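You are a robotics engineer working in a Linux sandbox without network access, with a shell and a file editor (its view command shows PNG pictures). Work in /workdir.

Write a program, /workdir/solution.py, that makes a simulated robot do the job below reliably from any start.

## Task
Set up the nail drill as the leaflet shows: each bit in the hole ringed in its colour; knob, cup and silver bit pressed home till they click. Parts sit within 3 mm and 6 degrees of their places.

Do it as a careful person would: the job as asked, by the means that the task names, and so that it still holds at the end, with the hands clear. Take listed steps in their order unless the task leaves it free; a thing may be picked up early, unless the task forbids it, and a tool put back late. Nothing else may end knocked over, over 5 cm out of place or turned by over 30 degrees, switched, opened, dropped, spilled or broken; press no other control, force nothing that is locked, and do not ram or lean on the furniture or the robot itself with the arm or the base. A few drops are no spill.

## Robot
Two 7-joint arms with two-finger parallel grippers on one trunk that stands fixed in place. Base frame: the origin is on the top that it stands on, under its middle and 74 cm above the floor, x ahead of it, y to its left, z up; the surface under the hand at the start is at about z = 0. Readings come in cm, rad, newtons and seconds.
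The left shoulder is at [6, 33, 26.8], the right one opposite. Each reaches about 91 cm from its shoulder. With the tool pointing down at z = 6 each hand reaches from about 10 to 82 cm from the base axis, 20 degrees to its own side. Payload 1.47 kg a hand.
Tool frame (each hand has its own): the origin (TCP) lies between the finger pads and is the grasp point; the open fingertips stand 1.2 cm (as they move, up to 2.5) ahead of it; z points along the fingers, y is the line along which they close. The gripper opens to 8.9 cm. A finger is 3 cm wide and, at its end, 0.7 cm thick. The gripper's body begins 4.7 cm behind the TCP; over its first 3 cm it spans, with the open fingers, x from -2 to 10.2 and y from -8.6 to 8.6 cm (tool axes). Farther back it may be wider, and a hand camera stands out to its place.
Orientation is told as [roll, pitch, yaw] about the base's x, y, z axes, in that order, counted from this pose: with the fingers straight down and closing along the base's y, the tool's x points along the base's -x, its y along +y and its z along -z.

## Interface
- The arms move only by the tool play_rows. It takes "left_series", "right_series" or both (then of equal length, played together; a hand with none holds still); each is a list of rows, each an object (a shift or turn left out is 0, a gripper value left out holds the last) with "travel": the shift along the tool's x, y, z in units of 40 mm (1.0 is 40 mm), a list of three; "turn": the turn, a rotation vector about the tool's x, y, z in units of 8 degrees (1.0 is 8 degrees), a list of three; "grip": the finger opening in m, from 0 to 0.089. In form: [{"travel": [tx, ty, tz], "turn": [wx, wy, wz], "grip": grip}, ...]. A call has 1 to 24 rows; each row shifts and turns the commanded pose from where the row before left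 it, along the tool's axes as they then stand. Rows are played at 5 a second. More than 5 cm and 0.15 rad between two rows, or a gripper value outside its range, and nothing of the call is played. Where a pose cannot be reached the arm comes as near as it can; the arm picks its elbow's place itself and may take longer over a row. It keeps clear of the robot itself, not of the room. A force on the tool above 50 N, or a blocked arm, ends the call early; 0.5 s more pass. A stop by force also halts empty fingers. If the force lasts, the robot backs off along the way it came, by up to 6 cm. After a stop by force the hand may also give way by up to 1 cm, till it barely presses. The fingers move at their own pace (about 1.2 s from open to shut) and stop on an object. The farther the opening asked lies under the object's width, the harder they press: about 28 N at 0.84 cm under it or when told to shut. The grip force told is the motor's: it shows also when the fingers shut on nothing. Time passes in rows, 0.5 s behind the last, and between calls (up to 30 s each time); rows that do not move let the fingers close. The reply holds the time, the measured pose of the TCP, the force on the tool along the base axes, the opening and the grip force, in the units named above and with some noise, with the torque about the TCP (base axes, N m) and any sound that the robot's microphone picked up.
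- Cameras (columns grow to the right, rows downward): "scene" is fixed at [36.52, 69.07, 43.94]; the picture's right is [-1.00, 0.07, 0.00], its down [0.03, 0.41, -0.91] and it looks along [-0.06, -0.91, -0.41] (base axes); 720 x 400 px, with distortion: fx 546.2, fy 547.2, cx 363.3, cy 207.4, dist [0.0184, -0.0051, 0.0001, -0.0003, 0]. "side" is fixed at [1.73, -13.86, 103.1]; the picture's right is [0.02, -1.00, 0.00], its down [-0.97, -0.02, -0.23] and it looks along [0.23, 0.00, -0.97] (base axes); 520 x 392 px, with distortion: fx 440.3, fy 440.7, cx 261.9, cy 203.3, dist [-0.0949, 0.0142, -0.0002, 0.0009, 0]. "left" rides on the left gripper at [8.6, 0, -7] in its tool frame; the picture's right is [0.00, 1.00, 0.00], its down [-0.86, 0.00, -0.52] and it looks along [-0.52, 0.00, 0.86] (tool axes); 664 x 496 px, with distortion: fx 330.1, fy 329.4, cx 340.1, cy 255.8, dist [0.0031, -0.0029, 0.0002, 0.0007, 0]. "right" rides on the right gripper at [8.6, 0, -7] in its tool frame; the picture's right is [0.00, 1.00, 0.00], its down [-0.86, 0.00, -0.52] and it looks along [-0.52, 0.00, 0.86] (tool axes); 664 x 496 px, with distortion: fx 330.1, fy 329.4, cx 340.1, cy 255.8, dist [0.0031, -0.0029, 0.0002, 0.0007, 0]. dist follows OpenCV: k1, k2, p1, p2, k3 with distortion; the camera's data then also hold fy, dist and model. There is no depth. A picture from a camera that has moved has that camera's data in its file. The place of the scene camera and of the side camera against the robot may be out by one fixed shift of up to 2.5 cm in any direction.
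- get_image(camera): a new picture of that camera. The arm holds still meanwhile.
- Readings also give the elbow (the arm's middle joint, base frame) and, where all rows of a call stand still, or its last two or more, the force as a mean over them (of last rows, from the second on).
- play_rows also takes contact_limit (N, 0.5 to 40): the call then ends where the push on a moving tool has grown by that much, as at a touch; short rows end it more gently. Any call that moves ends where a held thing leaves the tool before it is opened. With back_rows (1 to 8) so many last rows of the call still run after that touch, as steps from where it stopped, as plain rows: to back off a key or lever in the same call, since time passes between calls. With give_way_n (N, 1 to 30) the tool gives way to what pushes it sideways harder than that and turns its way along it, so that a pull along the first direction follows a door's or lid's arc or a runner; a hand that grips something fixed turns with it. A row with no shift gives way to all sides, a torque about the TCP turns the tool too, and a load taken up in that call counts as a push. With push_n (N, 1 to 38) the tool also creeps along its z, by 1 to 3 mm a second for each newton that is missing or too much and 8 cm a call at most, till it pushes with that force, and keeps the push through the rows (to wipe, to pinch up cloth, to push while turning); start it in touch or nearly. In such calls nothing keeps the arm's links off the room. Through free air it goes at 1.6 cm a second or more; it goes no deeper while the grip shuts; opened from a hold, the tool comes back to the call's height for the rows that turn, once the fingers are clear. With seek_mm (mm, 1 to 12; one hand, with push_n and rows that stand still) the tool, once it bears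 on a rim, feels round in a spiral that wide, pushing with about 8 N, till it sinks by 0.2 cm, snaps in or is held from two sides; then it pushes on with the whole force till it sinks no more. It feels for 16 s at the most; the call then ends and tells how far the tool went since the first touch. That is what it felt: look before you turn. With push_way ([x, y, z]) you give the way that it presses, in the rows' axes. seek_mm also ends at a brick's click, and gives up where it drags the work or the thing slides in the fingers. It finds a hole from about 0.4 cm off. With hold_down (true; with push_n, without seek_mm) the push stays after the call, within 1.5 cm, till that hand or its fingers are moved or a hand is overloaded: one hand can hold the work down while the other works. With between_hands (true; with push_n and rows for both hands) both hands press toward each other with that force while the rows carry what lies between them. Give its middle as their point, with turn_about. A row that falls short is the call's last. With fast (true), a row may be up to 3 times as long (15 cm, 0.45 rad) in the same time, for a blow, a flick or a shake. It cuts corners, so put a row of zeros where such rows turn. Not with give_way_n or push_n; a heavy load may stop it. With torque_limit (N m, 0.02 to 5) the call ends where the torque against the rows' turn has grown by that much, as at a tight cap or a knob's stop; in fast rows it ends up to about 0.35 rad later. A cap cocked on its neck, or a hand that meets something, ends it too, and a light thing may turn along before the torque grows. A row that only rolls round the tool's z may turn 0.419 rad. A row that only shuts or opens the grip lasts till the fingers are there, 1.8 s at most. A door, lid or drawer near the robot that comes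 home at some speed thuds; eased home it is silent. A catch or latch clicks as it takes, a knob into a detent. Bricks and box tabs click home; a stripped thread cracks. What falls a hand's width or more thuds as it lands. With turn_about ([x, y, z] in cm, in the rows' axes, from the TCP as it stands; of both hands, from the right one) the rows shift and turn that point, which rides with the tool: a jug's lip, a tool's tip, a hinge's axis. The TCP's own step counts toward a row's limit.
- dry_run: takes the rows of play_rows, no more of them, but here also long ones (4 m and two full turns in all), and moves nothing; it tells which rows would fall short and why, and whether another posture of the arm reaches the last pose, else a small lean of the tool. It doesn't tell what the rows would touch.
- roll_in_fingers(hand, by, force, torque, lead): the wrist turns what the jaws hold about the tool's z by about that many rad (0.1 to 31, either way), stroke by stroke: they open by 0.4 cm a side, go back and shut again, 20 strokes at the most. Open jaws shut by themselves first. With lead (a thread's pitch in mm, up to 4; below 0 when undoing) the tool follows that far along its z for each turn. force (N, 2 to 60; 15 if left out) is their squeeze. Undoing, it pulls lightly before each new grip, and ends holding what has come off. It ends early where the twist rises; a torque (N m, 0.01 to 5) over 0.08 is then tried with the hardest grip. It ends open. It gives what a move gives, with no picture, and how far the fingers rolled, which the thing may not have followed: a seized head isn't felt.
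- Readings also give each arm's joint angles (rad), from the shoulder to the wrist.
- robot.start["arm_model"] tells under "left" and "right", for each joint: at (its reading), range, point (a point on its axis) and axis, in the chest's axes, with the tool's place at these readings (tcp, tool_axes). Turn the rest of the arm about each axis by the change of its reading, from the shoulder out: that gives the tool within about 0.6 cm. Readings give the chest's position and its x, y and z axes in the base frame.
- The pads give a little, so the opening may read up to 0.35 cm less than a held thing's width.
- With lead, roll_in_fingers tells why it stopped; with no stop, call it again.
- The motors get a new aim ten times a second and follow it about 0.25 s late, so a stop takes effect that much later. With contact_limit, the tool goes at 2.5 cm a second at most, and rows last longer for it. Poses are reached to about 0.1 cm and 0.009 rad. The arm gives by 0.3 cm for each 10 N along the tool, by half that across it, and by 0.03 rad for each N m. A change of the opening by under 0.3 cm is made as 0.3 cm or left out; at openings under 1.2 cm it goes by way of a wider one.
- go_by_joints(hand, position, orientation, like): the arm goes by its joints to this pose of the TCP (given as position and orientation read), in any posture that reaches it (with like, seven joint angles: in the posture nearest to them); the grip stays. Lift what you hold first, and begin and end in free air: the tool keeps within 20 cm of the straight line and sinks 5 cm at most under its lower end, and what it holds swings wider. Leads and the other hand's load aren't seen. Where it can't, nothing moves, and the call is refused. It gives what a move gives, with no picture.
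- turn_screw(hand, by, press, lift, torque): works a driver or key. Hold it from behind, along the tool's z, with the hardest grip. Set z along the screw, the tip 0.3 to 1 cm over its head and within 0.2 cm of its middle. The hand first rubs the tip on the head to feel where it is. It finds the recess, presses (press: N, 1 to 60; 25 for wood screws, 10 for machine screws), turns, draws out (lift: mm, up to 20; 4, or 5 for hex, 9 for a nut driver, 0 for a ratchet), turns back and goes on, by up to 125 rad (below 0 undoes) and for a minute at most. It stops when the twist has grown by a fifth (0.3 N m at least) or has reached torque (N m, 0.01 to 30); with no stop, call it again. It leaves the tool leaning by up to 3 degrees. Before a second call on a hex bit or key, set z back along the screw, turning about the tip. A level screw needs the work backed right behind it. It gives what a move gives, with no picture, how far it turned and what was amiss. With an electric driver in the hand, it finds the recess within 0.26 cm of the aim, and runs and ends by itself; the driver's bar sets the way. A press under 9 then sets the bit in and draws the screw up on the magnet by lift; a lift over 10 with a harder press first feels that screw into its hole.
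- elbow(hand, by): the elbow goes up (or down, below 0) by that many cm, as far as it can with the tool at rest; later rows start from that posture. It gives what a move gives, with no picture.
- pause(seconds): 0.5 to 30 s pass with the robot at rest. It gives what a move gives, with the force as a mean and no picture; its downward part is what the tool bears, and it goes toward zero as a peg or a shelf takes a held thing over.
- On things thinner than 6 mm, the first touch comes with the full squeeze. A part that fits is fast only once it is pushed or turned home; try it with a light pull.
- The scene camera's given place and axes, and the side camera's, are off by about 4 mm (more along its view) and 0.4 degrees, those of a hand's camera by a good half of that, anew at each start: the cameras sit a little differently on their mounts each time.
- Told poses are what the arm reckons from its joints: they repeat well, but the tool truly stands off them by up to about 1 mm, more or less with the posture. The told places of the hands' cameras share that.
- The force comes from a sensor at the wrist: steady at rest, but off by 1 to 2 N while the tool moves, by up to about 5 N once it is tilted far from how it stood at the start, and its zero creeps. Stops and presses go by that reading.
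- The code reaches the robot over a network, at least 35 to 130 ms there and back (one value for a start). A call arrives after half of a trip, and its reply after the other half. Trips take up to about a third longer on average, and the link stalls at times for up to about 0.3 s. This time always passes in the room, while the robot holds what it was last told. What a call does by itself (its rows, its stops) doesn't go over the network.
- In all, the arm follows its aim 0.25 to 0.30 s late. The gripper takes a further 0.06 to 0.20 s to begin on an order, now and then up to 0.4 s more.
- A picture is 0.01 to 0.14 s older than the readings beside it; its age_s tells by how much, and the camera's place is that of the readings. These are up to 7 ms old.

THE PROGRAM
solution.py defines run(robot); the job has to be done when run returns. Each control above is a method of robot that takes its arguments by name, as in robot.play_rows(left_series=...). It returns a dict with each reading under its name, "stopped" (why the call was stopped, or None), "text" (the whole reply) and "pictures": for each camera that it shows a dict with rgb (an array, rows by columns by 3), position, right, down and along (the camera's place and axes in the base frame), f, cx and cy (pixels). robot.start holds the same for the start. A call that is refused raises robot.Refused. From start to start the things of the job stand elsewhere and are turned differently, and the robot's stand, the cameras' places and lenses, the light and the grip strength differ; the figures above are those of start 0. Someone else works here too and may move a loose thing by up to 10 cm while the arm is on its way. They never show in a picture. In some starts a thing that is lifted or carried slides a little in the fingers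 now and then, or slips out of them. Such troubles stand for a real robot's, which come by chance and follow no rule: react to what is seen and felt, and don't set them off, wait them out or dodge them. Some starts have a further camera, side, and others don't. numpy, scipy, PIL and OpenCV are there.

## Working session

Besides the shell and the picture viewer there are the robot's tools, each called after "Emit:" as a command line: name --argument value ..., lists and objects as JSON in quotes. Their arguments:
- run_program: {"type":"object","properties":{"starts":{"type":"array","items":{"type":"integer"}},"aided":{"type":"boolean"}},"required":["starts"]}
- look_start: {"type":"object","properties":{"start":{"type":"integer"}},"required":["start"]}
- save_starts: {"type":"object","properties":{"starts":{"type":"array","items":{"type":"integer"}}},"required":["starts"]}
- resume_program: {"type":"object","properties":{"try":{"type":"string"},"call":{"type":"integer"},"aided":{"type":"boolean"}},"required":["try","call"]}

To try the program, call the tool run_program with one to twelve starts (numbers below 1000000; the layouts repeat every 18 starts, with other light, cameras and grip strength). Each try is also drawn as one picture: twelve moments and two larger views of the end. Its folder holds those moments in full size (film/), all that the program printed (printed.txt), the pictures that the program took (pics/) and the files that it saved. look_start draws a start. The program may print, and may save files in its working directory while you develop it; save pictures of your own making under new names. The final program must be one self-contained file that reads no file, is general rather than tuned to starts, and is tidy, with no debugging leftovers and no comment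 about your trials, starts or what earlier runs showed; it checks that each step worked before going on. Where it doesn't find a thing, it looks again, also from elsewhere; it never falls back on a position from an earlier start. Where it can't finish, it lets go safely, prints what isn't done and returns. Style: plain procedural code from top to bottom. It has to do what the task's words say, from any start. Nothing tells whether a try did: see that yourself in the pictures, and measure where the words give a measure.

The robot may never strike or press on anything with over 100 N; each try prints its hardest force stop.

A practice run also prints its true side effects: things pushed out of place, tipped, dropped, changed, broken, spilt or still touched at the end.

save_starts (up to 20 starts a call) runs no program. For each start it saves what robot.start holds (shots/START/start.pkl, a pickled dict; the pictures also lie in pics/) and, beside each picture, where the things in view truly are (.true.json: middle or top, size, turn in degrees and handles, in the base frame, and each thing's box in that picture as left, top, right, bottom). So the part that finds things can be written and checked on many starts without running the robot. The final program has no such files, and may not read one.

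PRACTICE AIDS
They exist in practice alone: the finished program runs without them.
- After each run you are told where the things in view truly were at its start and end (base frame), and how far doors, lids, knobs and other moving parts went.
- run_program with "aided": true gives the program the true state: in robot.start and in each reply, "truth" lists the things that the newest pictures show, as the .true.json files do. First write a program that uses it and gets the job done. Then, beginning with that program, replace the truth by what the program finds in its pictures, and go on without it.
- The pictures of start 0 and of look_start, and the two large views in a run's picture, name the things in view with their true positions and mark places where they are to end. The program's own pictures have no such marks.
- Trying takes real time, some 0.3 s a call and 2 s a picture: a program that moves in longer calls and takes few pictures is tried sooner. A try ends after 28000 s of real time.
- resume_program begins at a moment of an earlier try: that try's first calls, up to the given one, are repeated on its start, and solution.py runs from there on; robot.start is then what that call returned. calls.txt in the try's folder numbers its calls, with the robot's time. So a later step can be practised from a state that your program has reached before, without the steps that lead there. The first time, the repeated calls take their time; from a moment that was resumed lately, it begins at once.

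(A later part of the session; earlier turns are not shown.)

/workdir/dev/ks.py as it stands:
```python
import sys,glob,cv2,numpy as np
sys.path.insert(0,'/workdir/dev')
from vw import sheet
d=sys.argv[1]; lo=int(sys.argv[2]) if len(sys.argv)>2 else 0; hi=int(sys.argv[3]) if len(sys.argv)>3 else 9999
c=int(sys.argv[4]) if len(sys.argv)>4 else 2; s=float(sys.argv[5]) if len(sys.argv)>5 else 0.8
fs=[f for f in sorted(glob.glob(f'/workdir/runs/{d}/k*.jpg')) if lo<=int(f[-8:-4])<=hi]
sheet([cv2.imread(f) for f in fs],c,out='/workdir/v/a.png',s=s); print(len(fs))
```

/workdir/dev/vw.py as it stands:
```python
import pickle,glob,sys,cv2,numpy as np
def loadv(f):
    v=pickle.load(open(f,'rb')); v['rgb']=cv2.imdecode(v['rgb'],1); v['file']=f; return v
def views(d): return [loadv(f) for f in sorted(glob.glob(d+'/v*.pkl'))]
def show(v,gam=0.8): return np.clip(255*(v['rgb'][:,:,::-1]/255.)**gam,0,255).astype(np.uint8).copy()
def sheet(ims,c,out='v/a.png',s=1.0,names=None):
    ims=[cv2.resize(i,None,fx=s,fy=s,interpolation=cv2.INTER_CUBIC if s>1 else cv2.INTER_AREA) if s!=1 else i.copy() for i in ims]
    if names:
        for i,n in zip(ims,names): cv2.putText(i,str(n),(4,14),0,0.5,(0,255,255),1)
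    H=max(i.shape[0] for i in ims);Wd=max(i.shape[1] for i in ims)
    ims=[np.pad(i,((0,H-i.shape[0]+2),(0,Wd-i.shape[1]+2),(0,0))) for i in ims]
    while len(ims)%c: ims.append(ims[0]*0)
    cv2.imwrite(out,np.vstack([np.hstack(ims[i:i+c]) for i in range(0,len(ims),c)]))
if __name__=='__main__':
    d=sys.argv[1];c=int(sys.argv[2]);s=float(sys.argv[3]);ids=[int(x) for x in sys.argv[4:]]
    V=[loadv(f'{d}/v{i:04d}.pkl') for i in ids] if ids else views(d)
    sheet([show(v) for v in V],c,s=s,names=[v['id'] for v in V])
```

View /workdir/v/a.png

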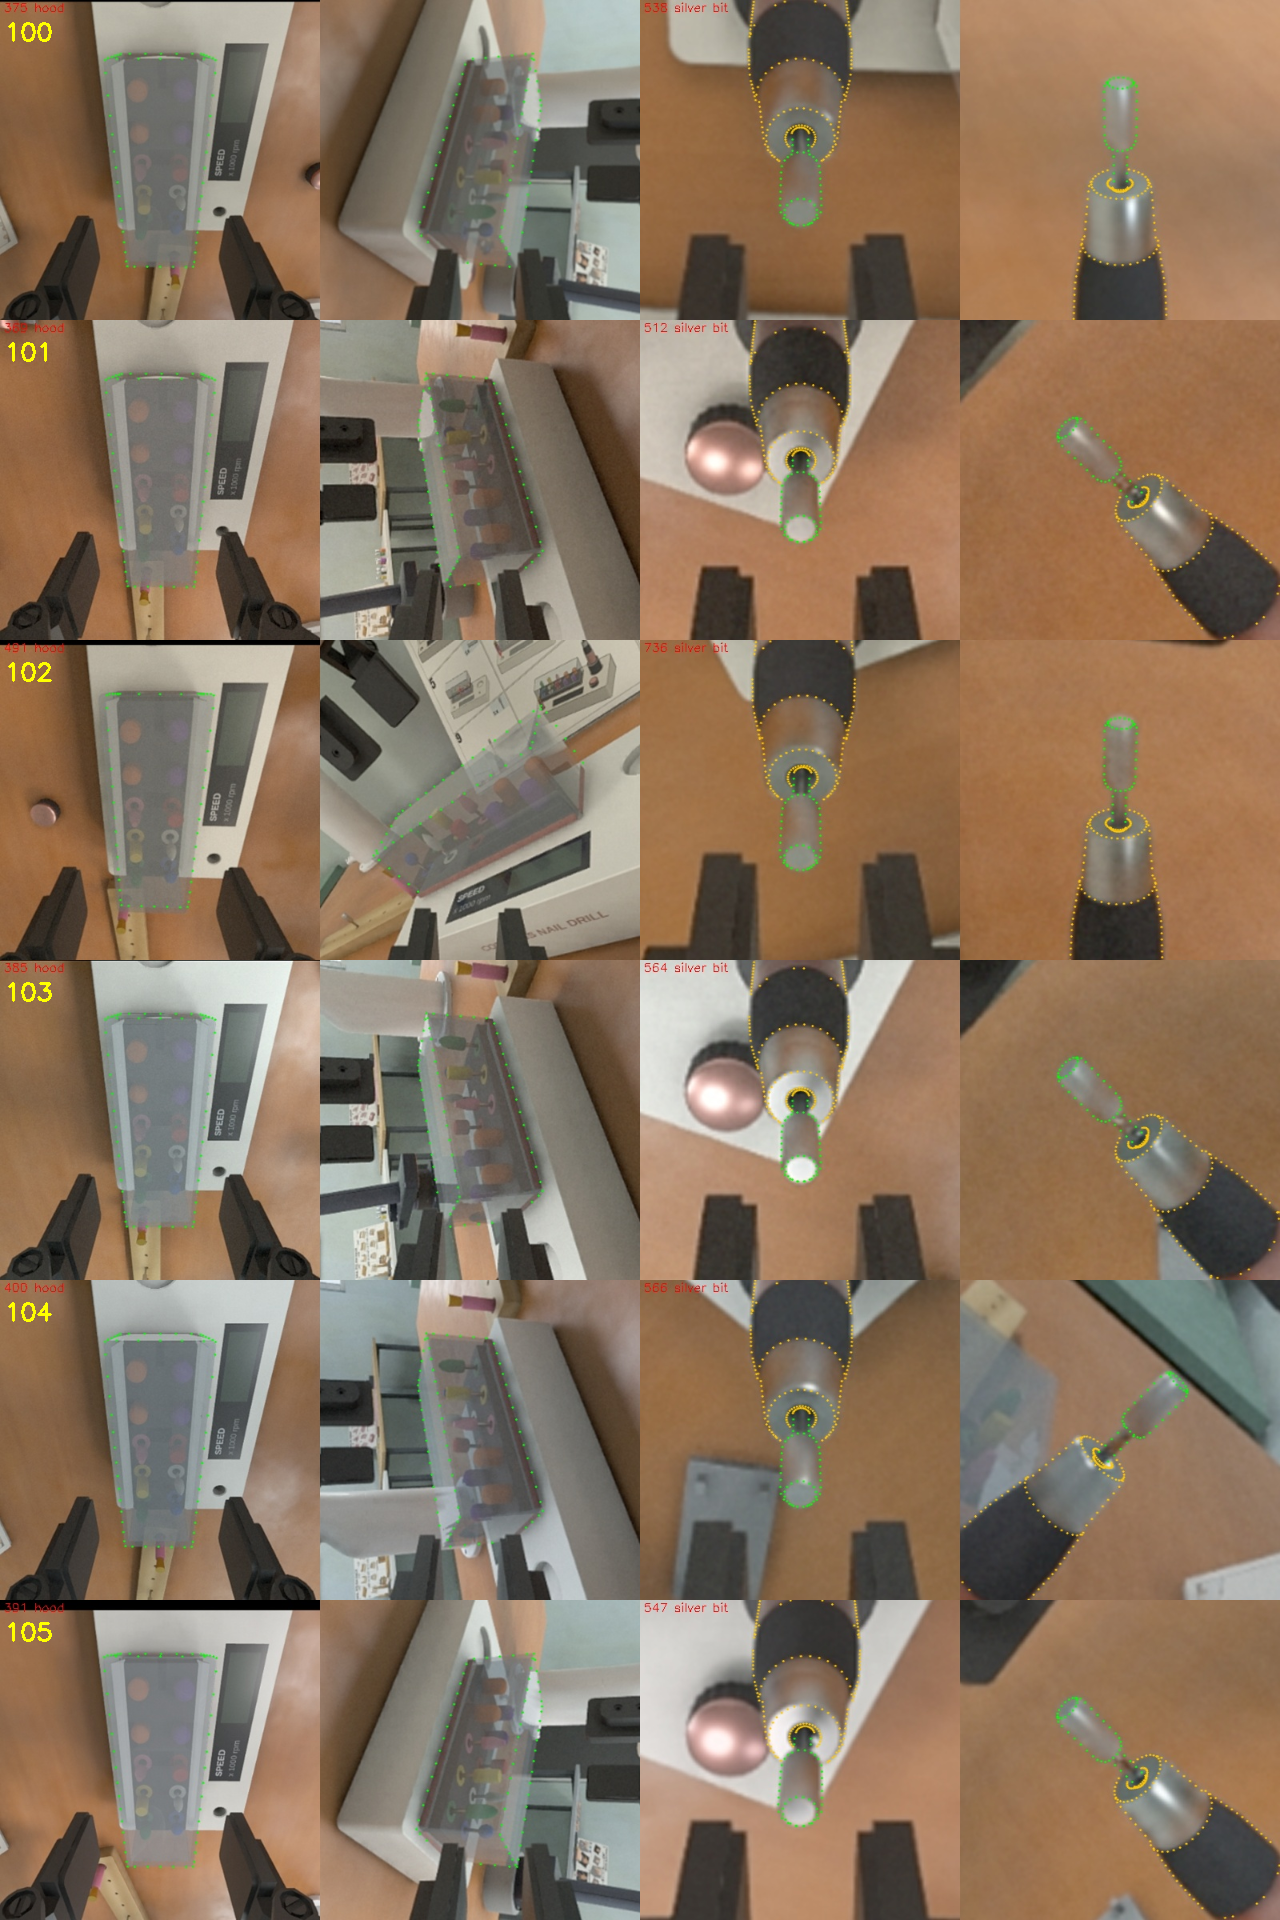

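```bash
cd /workdir && grep PLACED runs/030_start102/log.txt | cut -c1-150; cat dev/seg.sh; echo; grep -n "STOP" runs/030_start105/log.txt | cut -c1-220 | head -40
```

```text
[  80  158.7   260 cpu  41] PLACED block 0.72 [0.04 0.06 0.07] z[0. 0. 1.] yaw0.2
[ 111  213.3   341 cpu  49] PLACED red bit 0.71 [-0.02 -0.05 -0.04] z[-0.01 -0.01  1.  ] yaw90.7
[ 176  339.2   498 cpu  67] PLACED blue bit 0.71 [-0.09 -0.01  0.  ] z[-0.02 -0.    1.  ] yaw90.0
[ 207  394.4   579 cpu  74] PLACED green bit 0.72 [ 0.01  0.01 -0.01] z[0. 0. 1.] yaw-112.7
[ 238  444.4   654 cpu  81] PLACED yellow bit 0.76 [ 0.02  0.03 -0.02] z[0. 0. 1.] yaw-157.2
[ 268  489.2   721 cpu  87] PLACED pink bit 0.72 [-0.01 -0.    0.05] z[-0.02 -0.03  1.  ] yaw-135.1
[ 300  537.4   792 cpu  94] PLACED white bit 0.81 [ 0.01  0.   -0.04] z[0. 0. 1.] yaw-157.6
[ 329  579.5   857 cpu 101] PLACED orange sleeve 1 0.77 [0.07 0.05 0.  ] z[-0. -0.  1.] yaw-158.2
[ 401  716.0  1070 cpu 135] PLACED purple sleeve 1 0.79 [ 0.05 -0.02 -0.03] z[-0.  0.  1.] yaw-157.2
[ 428  755.2  1127 cpu 140] PLACED orange sleeve 2 0.77 [-0.03  0.03 -0.01] z[ 0. -0.  1.] yaw157.1
[ 465  818.0  1225 cpu 149] PLACED purple sleeve 2 0.83 [ 0.01 -0.05 -0.04] z[0. 0. 1.] yaw156.9
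[ 491  857.5  1286 cpu 155] PLACED hood 0.55 [-0.01 -0.26 -0.77] z[0.02 0.   1.  ] yaw179.9
[ 521  903.9  1371 cpu 162] PLACED knob 0.7 [-0.03  0.07 -0.02] z[ 0. -0.  1.] yaw-67.6
[ 567  986.3  1491 cpu 175] PLACED brush 0.63 [-0.01 -0.    0.04] z[0. 0. 1.] yaw-134.6
[ 618 1115.4  1739 cpu 206] PLACED cup 0.7 [-0.09  0.1   0.13] z[-0.03  0.04  1.  ] yaw113.7
[ 688 1244.0  1949 cpu 236] PLACED handpiece 0.34 [-0.    0.03  0.11] z[ 0.   -0.01  1.  ] yaw179.0
[ 694 1254.0  1958 cpu 237] PLACED handpiece 0.52 [-0.14 -0.34  0.49] z[0.02 0.1  0.99] yaw179.0
[ 703 1267.1  1977 cpu 238] PLACED handpiece 0.54 [ 0.18 -0.35  0.  ] z[-0.05  0.07  1.  ] yaw178.9
[ 736 1329.4  2072 cpu 249] PLACED silver bit 0.75 [ 0.02  0.01 -0.03] z[0.01 0.   1.  ] yaw135.0
#!/bin/bash
# seg.sh RUN lo hi [exclude] [width]
awk -v lo=$2 -v hi=$3 '{s=$0; sub(/^\[ */,"",s); n=s+0; if(n>=lo&&n<=hi)print}' /workdir/runs/$1/log.txt | grep -vE "${4:-go_b|look|checkp|view shifts|track (block|base|cup|handp)}" | sed -E "s/'push_way[^}]*//; s/^\[ *([0-9]+)[^]]*\] */\1 /; s/stopped in row ([0-9]+).*/row \1/; s/\[.(left|right) joints allow[^]]*\]//; s/'contact_limit'/cl/" | cut -c1-${5:-200}

87:[  48   90.3   163 cpu  34]     play l 13 {'contact_limit': 7} [32.42, -1.3, 8.49] F [-0.1, 0.1, 0.2] w 5.0 g 27.7  STOP stopped in row 8 (left hand): the force on the tool changed by as much as was asked; the c 
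89:[  49   98.5   178 cpu  34]     play l 4 {'push_n': 8, 'seek_mm': 3, 'push_way': [-0.004999979166692706, -0.004999916667083331, 0.9999750002083326]} [32.34, -1.42, 8.15] F [-1.6, 0.8, 0.9] w 5.0 g 27.7  STOP stopped i
109:[  58  105.8   195 cpu  36]     play l 14 {'contact_limit': 7} [32.22, -1.35, 8.44] F [-0.1, 0.0, -0.4] w 5.0 g 27.5  STOP stopped in row 8 (left hand): the force on the tool changed by as much as was asked; the c 
111:[  59  115.2   214 cpu  36]     play l 4 {'push_n': 8, 'seek_mm': 3, 'push_way': [-0.0019999986666669333, -0.002999989500013025, 0.9999935000130414]} [32.16, -1.62, 8.07] F [-1.3, -0.4, 0.0] w 5.0 g 27.7  STOP stoppe
127:[  68  129.5   241 cpu  38]     play l 13 {'contact_limit': 7} [32.12, -1.39, 8.33] F [-0.2, 0.1, 0.0] w 5.0 g 27.8  STOP stopped in row 9 (left hand): the force on the tool changed by as much as was asked; the c 
129:[  69  132.8   247 cpu  38]     play l 4 {'push_n': 8, 'seek_mm': 3, 'push_way': [0.008999878500492072, -0.010999332680000003, 0.999899003333622]} [32.21, -1.4, 7.77] F [-0.5, 0.1, 0.0] w 5.0 g 27.6  STOP stopped in 
164:[  88  161.4   285 cpu  40]     play l 15 {'contact_limit': 5} [45.05, 1.3, 2.67] F [-0.6, 0.1, 0.9] w 2.75 g 0.0  STOP stopped in row 15 (left hand): the force on the tool changed by as much as was asked; the  
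192:[ 103  186.6   323 cpu  42]     play l 18 {'contact_limit': 7} [28.65, -1.4, 9.37] F [-0.7, 0.3, 0.4] w 1.2 g 27.5  STOP stopped in row 18 (left hand): the force on the tool changed by as much as was asked; the  
223:[ 120  208.2   348 cpu  44]     play l 15 {'contact_limit': 5} [54.32, 21.18, 2.73] F [-0.5, 0.1, 0.6] w 2.65 g 0.1  STOP stopped in row 15 (left hand): the force on the tool changed by as much as was asked; the  
418:[ 219  354.3   581 cpu  64]     play l 18 {'contact_limit': 7} [33.87, -1.46, 9.82] F [-0.1, 0.0, 0.3] w 0.93 g 27.7  STOP stopped in row 18 (left hand): the force on the tool changed by as much as was asked; the  
793:[ 410  629.3   999 cpu 102]     play l 16 {'contact_limit': 7} [26.05, -13.57, 8.73] F [0.3, 1.4, 0.6] w 2.8 g 27.7  STOP stopped in row 10 (left hand): the force on the tool changed by as much as was asked; the  
795:[ 411  637.8  1021 cpu 102]     play l 4 {'push_n': 8, 'seek_mm': 3, 'push_way': [0.0, 0.0, 0.9999999999999999]} [25.84, -13.41, 8.07] F [-2.3, 2.1, 1.6] w 2.8 g 28.0  STOP stopped in row 4 (left hand): it sank and b
855:[ 442  681.6  1088 cpu 107]     play l 20 {'contact_limit': 7} [26.24, 5.01, 8.99] F [0.1, 0.1, 0.7] w 1.2 g 28.0  STOP stopped in row 20 (left hand): the force on the tool changed by as much as was asked; the  
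918:[ 475  727.2  1151 cpu 113]     play r 15 {'contact_limit': 7} [31.84, -14.96, 9.09] F [-0.2, -1.3, -0.2] w 3.6 g 28.0  STOP stopped in row 10 (right hand): the force on the tool changed by as much as was asked; the 
981:[ 508  793.0  1274 cpu 120]     play r 24 {'contact_limit': 7} [33.21, -12.55, 11.6] F [-1.0, 0.2, 0.5] w 2.35 g 28.2  STOP stopped in row 24 (right hand): the force on the tool changed by as much as was asked; the 
1040:[ 539  841.9  1359 cpu 129]     play r 18 {'contact_limit': 7} [31.84, -13.78, 20.57] F [-0.9, -0.7, 0.9] w 0.68 g 27.4  STOP stopped in row 16 (right hand): the force on the tool changed by as much as was asked; th
```

```bash
cd /workdir && dev/seg.sh 030_start105 36 76 "go_b|look |checkp" 230; python3 dev/ks.py 030_start105 36 76 2 0.7
```

```text
36 play l 9 {cl: 5} [18.38, 0.04, 3.48] F [-0.2, 0.0, 0.0] w 6.55 g 0.1   
36 pick landing [ 0.03  0.02 -0.02]
37 play l 1  [18.38, 0.05, 3.48] F [0.0, -0.3, 0.1] w 5.0 g 27.5   
38 play l 6  [18.36, 0.14, 7.99] F [-0.1, 0.0, -1.2] w 5.0 g 27.5   
41 watch cost 1.3 of 0.5
43 track base [   0.62    0.82 1634.37] try 0 first 0.62 moved [ 0.08 -0.09 -0.22] [ 0.    0.   -0.13]
43 track base [   0.73    0.98 1282.64] try 0 first 0.73 moved [-0.05 -0.17 -0.04] [ 0.03 -0.12  0.14]
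43 view shifts [ 0.04 -0.03  0.22] [ 0.1   0.04 -0.18]
43 track block [   0.74    0.92 2551.53] try 0 first 0.74 moved [ 0.01 -0.04  0.03] [ 0.04  0.11 -0.04]
43 part vs seat 0.74 [-0.04 -0.1   5.12] z[ 0. -0.  1.] yaw0.4
44 play l 1  [32.59, -1.18, 12.5] F [-0.1, 0.3, -1.1] w 5.0 g 27.6   
45 play l 7 {cl: 6} [32.56, -1.15, 9.17] F [-0.2, 0.2, -1.0] w 5.0 g 27.2   
47 track base [   0.53    0.67 1252.67] try 0 first 0.53 moved [-0.01 -0.07 -0.19] [0.   0.   0.47]
47 track base [  0.77   0.94 819.04] try 0 first 0.77 moved [ 0.03 -0.07 -0.09] [ 0.14 -0.36  0.21]
47 view shifts [ 0.05 -0.    0.13] [ 0.16  0.02 -0.12]
47 track block [   0.68    0.89 2563.79] try 0 first 0.68 moved [-0.01  0.    0.01] [-0.04 -0.04 -0.04]
47 part vs seat 0.68 [-0.07  0.11  1.42] z[ 0. -0.  1.] yaw-0.6
48 play l 13 {cl: 7} [32.42, -1.3, 8.49] F [-0.1, 0.1, 0.2] w 5.0 g 27.7  STOP row 8
48 inserted to 0.74 short 0.0 of 0.6 [ 0.1  -0.04  0.74] z[-0.    0.01  1.  ] yaw-0.1
49 play l 4 {'push_n': 8, 'seek_mm': 3, } [32.34, -1.42, 8.15] F [-1.6, 0.8, 0.9] w 5.0 g 27.7  STOP row 4
49 sought to 0.4 [ 0.34 -0.09  0.4 ] z[-0.04 -0.01  1.  ] yaw-0.6 ", 'the left tool went since the first touch: [-0.13, -0.07, -0.32]', 'row 4
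50 play l 1  [32.41, -1.45, 9.52] F [-0.3, 0.2, -1.2] w 5.0 g 27.7   
51 play l 1  [32.41, -1.42, 9.56] F [-0.4, 0.3, -1.2] w 5.0 g 27.9   
52 play l 1 {cl: 6} [32.49, -1.26, 9.25] F [-0.1, 0.0, -0.5] w 5.0 g 27.8   
54 track base [   0.57    0.72 1251.19] try 0 first 0.57 moved [ 0.01 -0.3  -0.15] [ 0.    0.   -0.14]
54 track base [  0.77   0.92 815.91] try 0 first 0.77 moved [ 0.04 -0.1  -0.07] [ 0.12 -0.38  0.18]
54 view shifts [ 0.09 -0.02  0.17] [ 0.15  0.03 -0.15]
54 track block [   0.71    0.91 2525.87] try 0 first 0.71 moved [ 0.01 -0.01  0.05] [ 0.17 -0.05  0.06]
54 part vs seat 0.71 [0.01 0.25 1.52] z[ 0. -0.  1.] yaw0.3
55 play l 1 {cl: 6} [32.23, -1.14, 9.07] F [-0.4, 0.6, -1.4] w 5.0 g 27.1   
57 track base [   0.51    0.65 1255.86] try 0 first 0.51 moved [ 0.02 -0.05 -0.15] [0.   0.   0.03]
57 track base [  0.79   0.96 816.  ] try 0 first 0.79 moved [ 0.02 -0.03 -0.1 ] [ 0.09 -0.44  0.21]
57 view shifts [ 0.02 -0.01  0.05] [ 0.18  0.06 -0.06]
57 track block [   0.61    0.8  2523.16] try 0 first 0.61 moved [0.04 0.03 0.05] [ 0.05 -0.14  0.1 ]
57 part vs seat 0.61 [-0.08  0.04  1.49] z[-0. -0.  1.] yaw-0.0
58 play l 14 {cl: 7} [32.22, -1.35, 8.44] F [-0.1, 0.0, -0.4] w 5.0 g 27.5  STOP row 8
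58 inserted to 0.86 short 0.0 of 0.6 [0.13 0.03 0.86] z[-0. -0.  1.] yaw0.1
59 play l 4 {'push_n': 8, 'seek_mm': 3, } [32.16, -1.62, 8.07] F [-1.3, -0.4, 0.0] w 5.0 g 27.7  STOP row 4
59 sought to 0.49 [ 0.49 -0.02  0.49] z[-0.03 -0.    1.  ] yaw-1.1 ", 'the left tool went since the first touch: [-0.12, -0.23, -0.35]', 'row 4
60 play l 1  [32.25, -1.64, 9.48] F [-0.2, 0.1, -1.1] w 5.0 g 27.7   
61 play l 1  [32.24, -1.67, 9.48] F [-0.1, 0.0, -1.0] w 5.0 g 27.7   
64 watch cost 3.0 of 0.5
65 play l 2 {cl: 6} [32.26, -1.23, 9.01] F [-0.1, -0.1, -0.6] w 5.0 g 28.2   
67 track base [   0.67    0.85 1380.67] try 0 first 0.67 moved [ 0.02 -0.21  0.03] [ 0.    0.   -1.34]
67 track base [  0.74   0.9  941.28] try 0 first 0.74 moved [ 0.06 -0.04  0.07] [0.1  0.06 0.15]
67 view shifts [0.06 0.   0.12] [-0.03  0.   -0.15]
67 track block [   0.74    0.89 2346.99] try 0 first 0.74 moved [-0.08 -0.05  0.01] [-0.11 -0.39  0.1 ]
67 part vs seat 0.74 [-0.13  0.09  1.29] z[-0.01 -0.    1.  ] yaw1.1
68 play l 13 {cl: 7} [32.12, -1.39, 8.33] F [-0.2, 0.1, 0.0] w 5.0 g 27.8  STOP row 9
68 inserted to 0.61 short 0.0 of 0.6 [-0.   -0.08  0.61] z[0.   0.01 1.  ] yaw0.2
69 play l 4 {'push_n': 8, 'seek_mm': 3, } [32.21, -1.4, 7.77] F [-0.5, 0.1, 0.0] w 5.0 g 27.6  STOP row 4
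69 sought to 0.05 [0.   0.04 0.05] z[ 0. -0.  1.] yaw0.2 ", 'the left tool went since the first touch: [0.06, 0.0, -0.56]', 'row 4
71 track base [   0.68    0.85 1371.61] try 0 first 0.68 moved [ 0.03 -0.06 -0.09] [ 0.    0.   -0.18]
71 track base [  0.74   0.89 949.75] try 0 first 0.74 moved [ 0.06 -0.04  0.07] [0.04 0.12 0.08]
71 view shifts [ 0.07 -0.01  0.11] [-0.06  0.04 -0.15]
71 track block [   0.75    0.91 2064.24] try 0 first 0.75 moved [0.03 0.04 0.  ] [-0.04 -0.08 -0.14]
71 part vs seat 0.75 [-0.    0.05  0.03] z[-0. -0.  1.] yaw0.2
72 play l 1  [32.2, -1.4, 7.77] F [-0.2, 0.1, 0.0] w 5.67 g 0.2   
73 play l 1  [32.15, -1.33, 9.15] F [-0.3, 0.2, -0.1] w 5.67 g 0.0   
74 play l 3  [32.19, -1.36, 12.29] F [-0.1, -0.1, -0.2] w 5.67 g 0.1   
76 track base [   0.71    0.87 1469.03] try 0 first 0.71 moved [-0.02 -0.05 -0.13] [0.   0.   0.09]
76 track base [  0.75   0.9  973.27] try 0 first 0.75 moved [ 0.06 -0.05  0.07] [0.04 0.06 0.12]
76 view shifts [0.05 0.   0.12] [-0.03  0.02 -0.15]
76 track block [   0.77    0.95 2267.04] try 0 first 0.77 moved [0.01 0.06 0.04] [ 0.07 -0.06  0.16]
76 PLACED block 0.77 [0.01 0.06 0.04] z[-0. -0.  1.] yaw0.2
7
```

View /workdir/v/a.png

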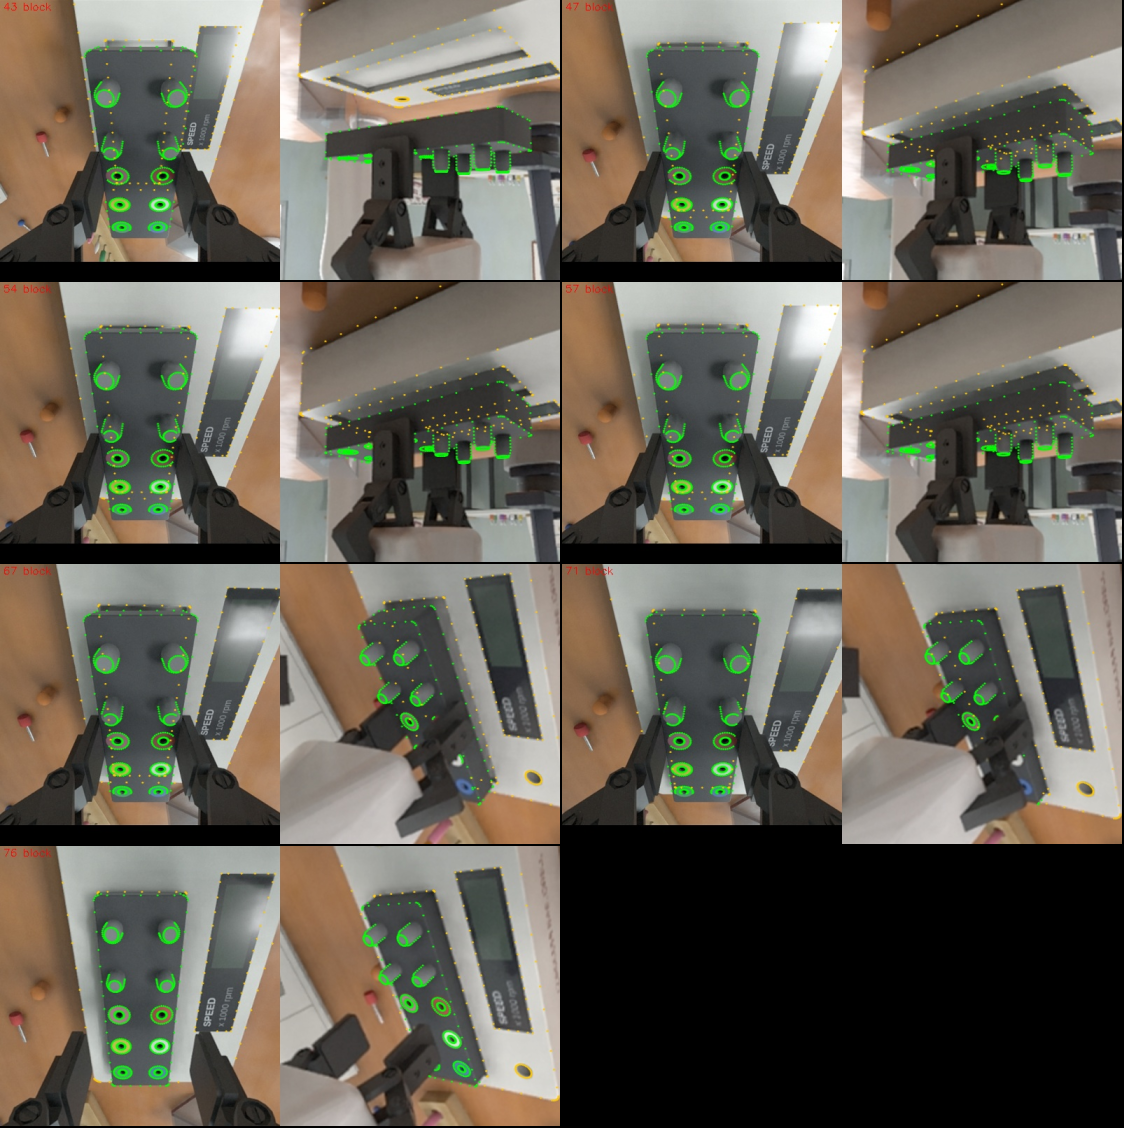

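```bash
cd /workdir && dev/seg.sh 030_start102 476 492 "go_b|look |checkp" 200; dev/seg.sh 030_start102 660 704 "go_b|look |checkp" 200; python3 - <<'E'
import cv2,glob,numpy as np
fs=[f for f in sorted(glob.glob('/workdir/runs/030_start102/k*.jpg')) if 476<=int(f[-8:-4])<=492 or 660<=int(f[-8:-4])<=704]
ims=[cv2.resize(cv2.imread(f),None,fx=.75,fy=.75) for f in fs]
if len(ims)%2: ims.append(0*ims[0])
cv2.imwrite('/workdir/v/a.png',np.vstack([np.hstack(ims[i:i+2]) for i in range(0,len(ims),2)]))
E
```

```text
477 watch cost 1.3 of 1.1
479 track block [   0.52    0.69 1158.97] try 0 first 0.52 moved [-0.01 -0.02 -0.03] [ 0.    0.   -0.63]
479 track block [  0.42   0.56 438.68] try 0 first 0.42 moved [ 0.08  0.06 -0.  ] [-0.08  0.18  0.04]
479 view shifts [0.06 0.   0.1 ] [ 0.09 -0.03 -0.18]
479 track hood [  0.48   0.72 611.15] try 0 first 0.48 moved [-0.03  0.02 -0.02] [ 0.43 -0.58 -0.16]
479 part vs seat 0.48 [-0.07 -0.17  6.78] z[0.01 0.01 1.  ] yaw-179.6
480 play l 2  [51.19, 2.5, 16.35] F [0.9, -0.1, -1.7] w 5.71 g 23.5   
481 play l 7 {cl: 6} [51.18, 2.46, 12.97] F [0.8, 0.1, -1.7] w 5.71 g 23.1   
483 track block [   0.56    0.71 1193.47] try 0 first 0.56 moved [-0.    0.03 -0.02] [0.   0.   0.01]
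483 track block [  0.47   0.61 464.26] try 0 first 0.47 moved [-0.    0.11 -0.01] [-0.26 -0.03 -0.05]
483 view shifts [-0.  0.  0.] [-0.1  -0.17 -0.13]
483 track hood [  0.41   0.56 734.32] try 0 first 0.41 moved [-0.02 -0.02 -0.08] [ 1.54  0.43 -0.19]
483 track hood [  0.41   0.56 734.32] try 0 first 0.41 moved [-0.02 -0.02 -0.08] [ 1.54  0.43 -0.19]
483 part vs seat 0.41 [ 0.08 -0.04  2.02] z[-0.01  0.02  1.  ] yaw179.7
484 play l 17 {cl: 7} [51.21, 2.36, 11.09] F [0.8, 0.0, -1.1] w 5.71 g 22.9  STOP row 17
484 inserted to 0.14 short 0.0 of 1.4 [ 0.06 -0.08  0.14] z[-0.    0.01  1.  ] yaw180.0
486 track block [   0.56    0.7  1159.85] try 0 first 0.56 moved [0.01 0.04 0.03] [0.   0.   0.15]
486 track block [  0.53   0.65 485.22] try 3 first 0.41 moved [ 0.34 -0.05  0.18] [-0.84  0.18  0.67]
486 view shifts [-0.01 -0.   -0.01] [ 0.05  0.01 -0.63]
486 track hood [  0.67   0.9  720.95] try 0 first 0.67 moved [-0.03  0.02 -0.07] [-1.95 -0.05  0.27]
486 part vs seat 0.67 [0.08 0.01 0.05] z[-0.   -0.02  1.  ] yaw-179.9
487 play l 1  [51.22, 2.33, 11.09] F [1.1, -0.1, -0.9] w 6.39 g 0.1   
488 play l 1  [51.17, 2.4, 12.46] F [0.8, 0.0, -0.9] w 6.39 g 0.1   
489 play l 4  [51.17, 2.36, 17.64] F [1.2, -0.1, -0.9] w 6.39 g 0.1   
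491 track block [   0.61    0.76 1152.58] try 0 first 0.61 moved [-0.01 -0.02 -0.05] [0.   0.   0.07]
491 track block [  0.44   0.58 606.31] try 5 first 0.39 moved [-0.   -0.06  0.09] [ 0.98  0.37 -0.44]
491 view shifts [-0.03 -0.   -0.06] [0.28 0.42 0.22]
491 track hood [  0.55   0.79 742.98] try 5 first 0.33 moved [-0.02  0.25 -0.77] [ 0.19 -1.01 -0.07]
491 PLACED hood 0.55 [-0.01 -0.26 -0.77] z[0.02 0.   1.  ] yaw179.9
491 plan knob left 0.1 4.4 [-0.  0.  3.] z[ 0.  0. -1.] yaw180.0
660 play l 2 {cl: 6} [62.25, 4.38, 16.19] F [1.3, 1.1, 1.1] w 2.35 g 23.2   
662 track cup [  0.56   0.69 175.89] try 3 first 0.46 moved [-0.07  0.38  0.22] [ 0.  0. -0.]
662 track cup [  0.63   0.77 121.5 ] try 0 first 0.63 moved [ 0.06 -0.04  0.  ] [0.09 0.14 0.02]
662 view shifts [-0.02  0.04 -0.01] [0.08 0.02 0.11]
662 track handpiece [   0.42    0.56 1205.62] try 0 first 0.42 moved [-0.03 -0.01 -0.04] [0.23 0.14 0.  ]
662 track handpiece [   0.42    0.56 1205.62] try 0 first 0.42 moved [-0.03 -0.01 -0.04] [0.23 0.14 0.  ]
662 part vs seat 0.42 [ 0.04 -0.49  4.63] z[0.01 0.01 1.  ] yaw-179.9
663 play l 1 {cl: 6} [61.9, 4.05, 16.32] F [1.4, 1.1, 0.9] w 2.35 g 22.7   
665 track cup [  0.53   0.68 175.27] try 1 first 0.45 moved [-0.   -0.31 -0.2 ] [0. 0. 0.]
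665 track cup [  0.75   0.95 115.34] try 3 first 0.61 moved [-0.01 -0.26 -0.14] [ 0.06  0.48 -0.53]
665 view shifts [ 0.04 -0.01 -0.  ] [0.01 0.12 0.33]
665 track handpiece [   0.39    0.53 1243.1 ] try 0 first 0.39 moved [ 0.04  0.03 -0.  ] [-0.2  -0.25  0.  ]
665 track handpiece [   0.39    0.53 1243.1 ] try 0 first 0.39 moved [ 0.04  0.03 -0.  ] [-0.2  -0.25  0.  ]
665 part vs seat 0.39 [-0.07  0.3   4.94] z[-0.  0.  1.] yaw-179.9
666 play l 24 {cl: 7} [62.07, 4.22, 15.95] F [1.3, 1.1, 1.0] w 2.35 g 23.1  STOP row 8
666 inserted to 4.58 short 0.0 of 4 [-0.03  0.11  4.58] z[ 0. -0.  1.] yaw179.7
667 play l 4 {'push_n': 8, 'seek_mm': 3, } [62.0, 4.63, 15.22] F [0.8, 0.6, 1.7] w 2.35 g 23.0  STOP row 4
667 sought to 3.87 [0.33 0.05 3.87] z[ 0.01 -0.01  1.  ] yaw179.8 ", 'the left tool went since the first touch: [-0.13, 0.45, -0.65]', 'row 4
668 play l 1  [62.0, 4.64, 16.68] F [1.3, 1.2, 1.1] w 2.35 g 23.0   
669 play l 1  [62.01, 4.63, 16.63] F [1.2, 1.1, 1.1] w 2.35 g 23.0   
670 play l 2 {cl: 6} [62.15, 4.25, 16.31] F [-0.5, 1.9, 4.4] w 2.35 g 23.0   
672 track cup [  0.53   0.65 198.28] try 3 first 0.43 moved [0.13 0.56 0.09] [0. 0. 0.]
672 track cup [  0.6    0.72 120.93] try 3 first 0.52 moved [ 0.02 -0.3  -0.03] [0.09 0.69 0.18]
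672 view shifts [-0.01  0.02 -0.  ] [0.2  0.17 0.39]
672 track handpiece [   0.39    0.53 1231.4 ] try 0 first 0.39 moved [-0.02  0.    0.04] [-0.14  0.32  0.  ]
672 track handpiece [   0.39    0.53 1231.4 ] try 0 first 0.39 moved [-0.02  0.    0.04] [-0.14  0.32  0.  ]
672 part vs seat 0.39 [-0.12 -0.53  4.9 ] z[-0. -0.  1.] yaw179.7
673 play l 2 {cl: 6} [61.62, 4.09, 16.12] F [1.8, 1.6, 2.5] w 2.35 g 23.0   
675 track cup [  0.5    0.63 179.4 ] try 0 first 0.5 moved [-0.04 -0.11 -0.03] [0. 0. 0.]
675 track cup [  0.52   0.63 107.4 ] try 0 first 0.52 moved [ 0.02  0.02 -0.  ] [-0.06  0.05 -0.01]
675 view shifts [ 0.02  0.02 -0.  ] [ 0.03 -0.05 -0.  ]
675 track handpiece [   0.45    0.6  1261.47] try 3 first 0.32 moved [-0.02 -0.05  0.06] [-0.46 -0.2   0.01]
675 part vs seat 0.45 [-0.05  0.23  4.8 ] z[ 0.   -0.01  1.  ] yaw179.7
676 play l 1 {cl: 6} [61.7, 4.22, 16.01] F [1.3, 0.9, 1.2] w 2.35 g 23.3   
678 track cup [  0.55   0.67 131.09] try 1 first 0.51 moved [-0.07  0.13  0.05] [0. 0. 0.]
678 track cup [  0.56   0.67 114.29] try 0 first 0.56 moved [ 0.01 -0.   -0.01] [ 0.    0.04 -0.01]
678 view shifts [-0.   -0.01 -0.  ] [ 0.02 -0.01  0.02]
678 track handpiece [   0.44    0.59 1241.1 ] try 0 first 0.44 moved [ 0.01  0.02 -0.04] [ 0.23  0.49 -0.  ]
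678 part vs seat 0.44 [ 0.21 -0.08  4.59] z[-0.01 -0.    1.  ] yaw179.8
679 play l 24 {cl: 7} [61.68, 3.99, 15.43] F [2.0, 0.9, 2.4] w 2.35 g 22.8  STOP row 11
679 inserted to 4.05 short 0.0 of 4 [-0.12 -0.03  4.05] z[0.01 0.01 1.  ] yaw179.6
680 play l 4 {'push_n': 8, 'seek_mm': 3, } [61.98, 4.17, 14.85] F [1.8, 0.7, 2.7] w 2.35 g 22.5  STOP row 4
680 sought to 3.5 [-0.17 -0.35  3.5 ] z[0.02 0.01 1.  ] yaw178.9 ", 'the left tool went since the first touch: [0.26, 0.16, -0.52]', 'row 4
682 track cup [  0.57   0.7  146.05] try 1 first 0.52 moved [-0.21  0.07  0.07] [0. 0. 0.]
682 track cup [  0.53   0.65 108.92] try 0 first 0.53 moved [0.01 0.   0.01] [-0.01  0.03 -0.01]
682 view shifts [-0.01  0.01 -0.01] [ 0.02 -0.02  0.01]
682 track handpiece [   0.39    0.52 1078.8 ] try 0 first 0.39 moved [ 0.03 -0.02 -0.09] [ 0.67 -0.07 -0.  ]
682 track handpiece [   0.39    0.52 1078.8 ] try 0 first 0.39 moved [ 0.03 -0.02 -0.09] [ 0.67 -0.07 -0.  ]
682 part vs seat 0.39 [ 0.03 -0.42  3.43] z[0.02 0.01 1.  ] yaw178.9
683 play l 8 {'push_n': 10, } [62.11, 4.22, 14.31] F [1.7, 2.1, 6.6] w 2.35 g 23.0   
683 pressed 10 to 2.9 []
684 play l 1  [62.1, 4.22, 14.29] F [1.3, 1.0, 2.4] w 3.09 g 0.1   ['heard: pop']
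685 play l 1  [61.99, 4.13, 15.36] F [1.3, 1.0, 2.1] w 3.09 g 0.1   
686 play l 4  [61.95, 4.19, 20.75] F [1.3, 0.8, 2.1] w 3.09 g 0.1   
688 track cup [  0.6    0.73 167.77] try 4 first 0.32 moved [ 0.05 -0.91 -0.64] [0. 0. 0.]
688 track cup [ 0.58  0.8  56.64] try 0 first 0.58 moved [ 0.03 -0.03 -0.  ] [0.08 0.07 0.02]
688 view shifts [ 0.03  0.03 -0.  ] [0.04 0.04 0.08]
688 track handpiece [  0.34   0.46 695.32] try 0 first 0.34 moved [-0.   -0.    0.11] [-0.4  -0.11  0.  ]
688 PLACED handpiece 0.34 [-0.    0.03  0.11] z[ 0.   -0.01  1.  ] yaw179.0
692 watch cost 11.7 of 11.3
694 track cup [  0.66   0.78 197.67] try 1 first 0.51 moved [ 0.02 -0.09  0.64] [0. 0. 0.]
694 track cup [  0.72   0.85 126.84] try 0 first 0.72 moved [ 0.02 -0.02  0.  ] [ 0.03  0.05 -0.03]
694 view shifts [ 0.01 -0.04  0.  ] [-0.02  0.03  0.04]
694 track handpiece [  0.52   0.7  736.91] try 8 first 0.33 moved [ 0.07 -0.05  0.47] [ 5.73 -1.02  0.04]
694 PLACED handpiece 0.52 [-0.14 -0.34  0.49] z[0.02 0.1  0.99] yaw179.0
695 play l 4  [62.28, 4.1, 15.44] F [1.2, 1.2, 2.2] w 3.09 g 0.0   
696 play l 12 {cl: 5} [62.39, 4.12, 11.85] F [1.2, 1.1, 2.4] w 3.09 g 0.1   
697 play l 1  [62.36, 4.18, 11.92] F [-0.4, 0.3, 4.4] w 2.41 g 22.6   
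698 play l 8 {'push_n': 18, } [62.43, 4.03, 11.42] F [-5.4, 1.9, 15.9] w 2.35 g 22.4   
698 pressed 18 to 0.01 []
699 play l 1  [62.42, 4.02, 11.4] F [1.2, 1.1, 2.1] w 3.09 g 0.1   
700 play l 1  [62.39, 4.2, 11.87] F [1.5, 0.9, 1.6] w 3.09 g 0.0   
701 play l 5  [62.36, 4.19, 18.0] F [1.3, 1.1, 1.9] w 3.09 g 0.1   
703 track cup [  0.65   0.77 202.69] try 1 first 0.6 moved [-0.04  0.05 -0.1 ] [0. 0. 0.]
703 track cup [  0.85   1.   106.46] try 3 first 0.72 moved [0.32 0.21 0.21] [ 0.26 -0.1  -0.57]
703 view shifts [-0.13  0.07 -0.  ] [0.2  0.18 0.17]
703 track handpiece [  0.54   0.71 785.98] try 6 first 0.44 moved [ 0.02  0.06 -0.01] [4.19 3.   0.05]
703 PLACED handpiece 0.54 [ 0.18 -0.35  0.  ] z[-0.05  0.07  1.  ] yaw178.9
703 plan silver bit right 0.2 2.3 [-0.    0.    5.24] z[ 0.  0. -1.] yaw180.0
```

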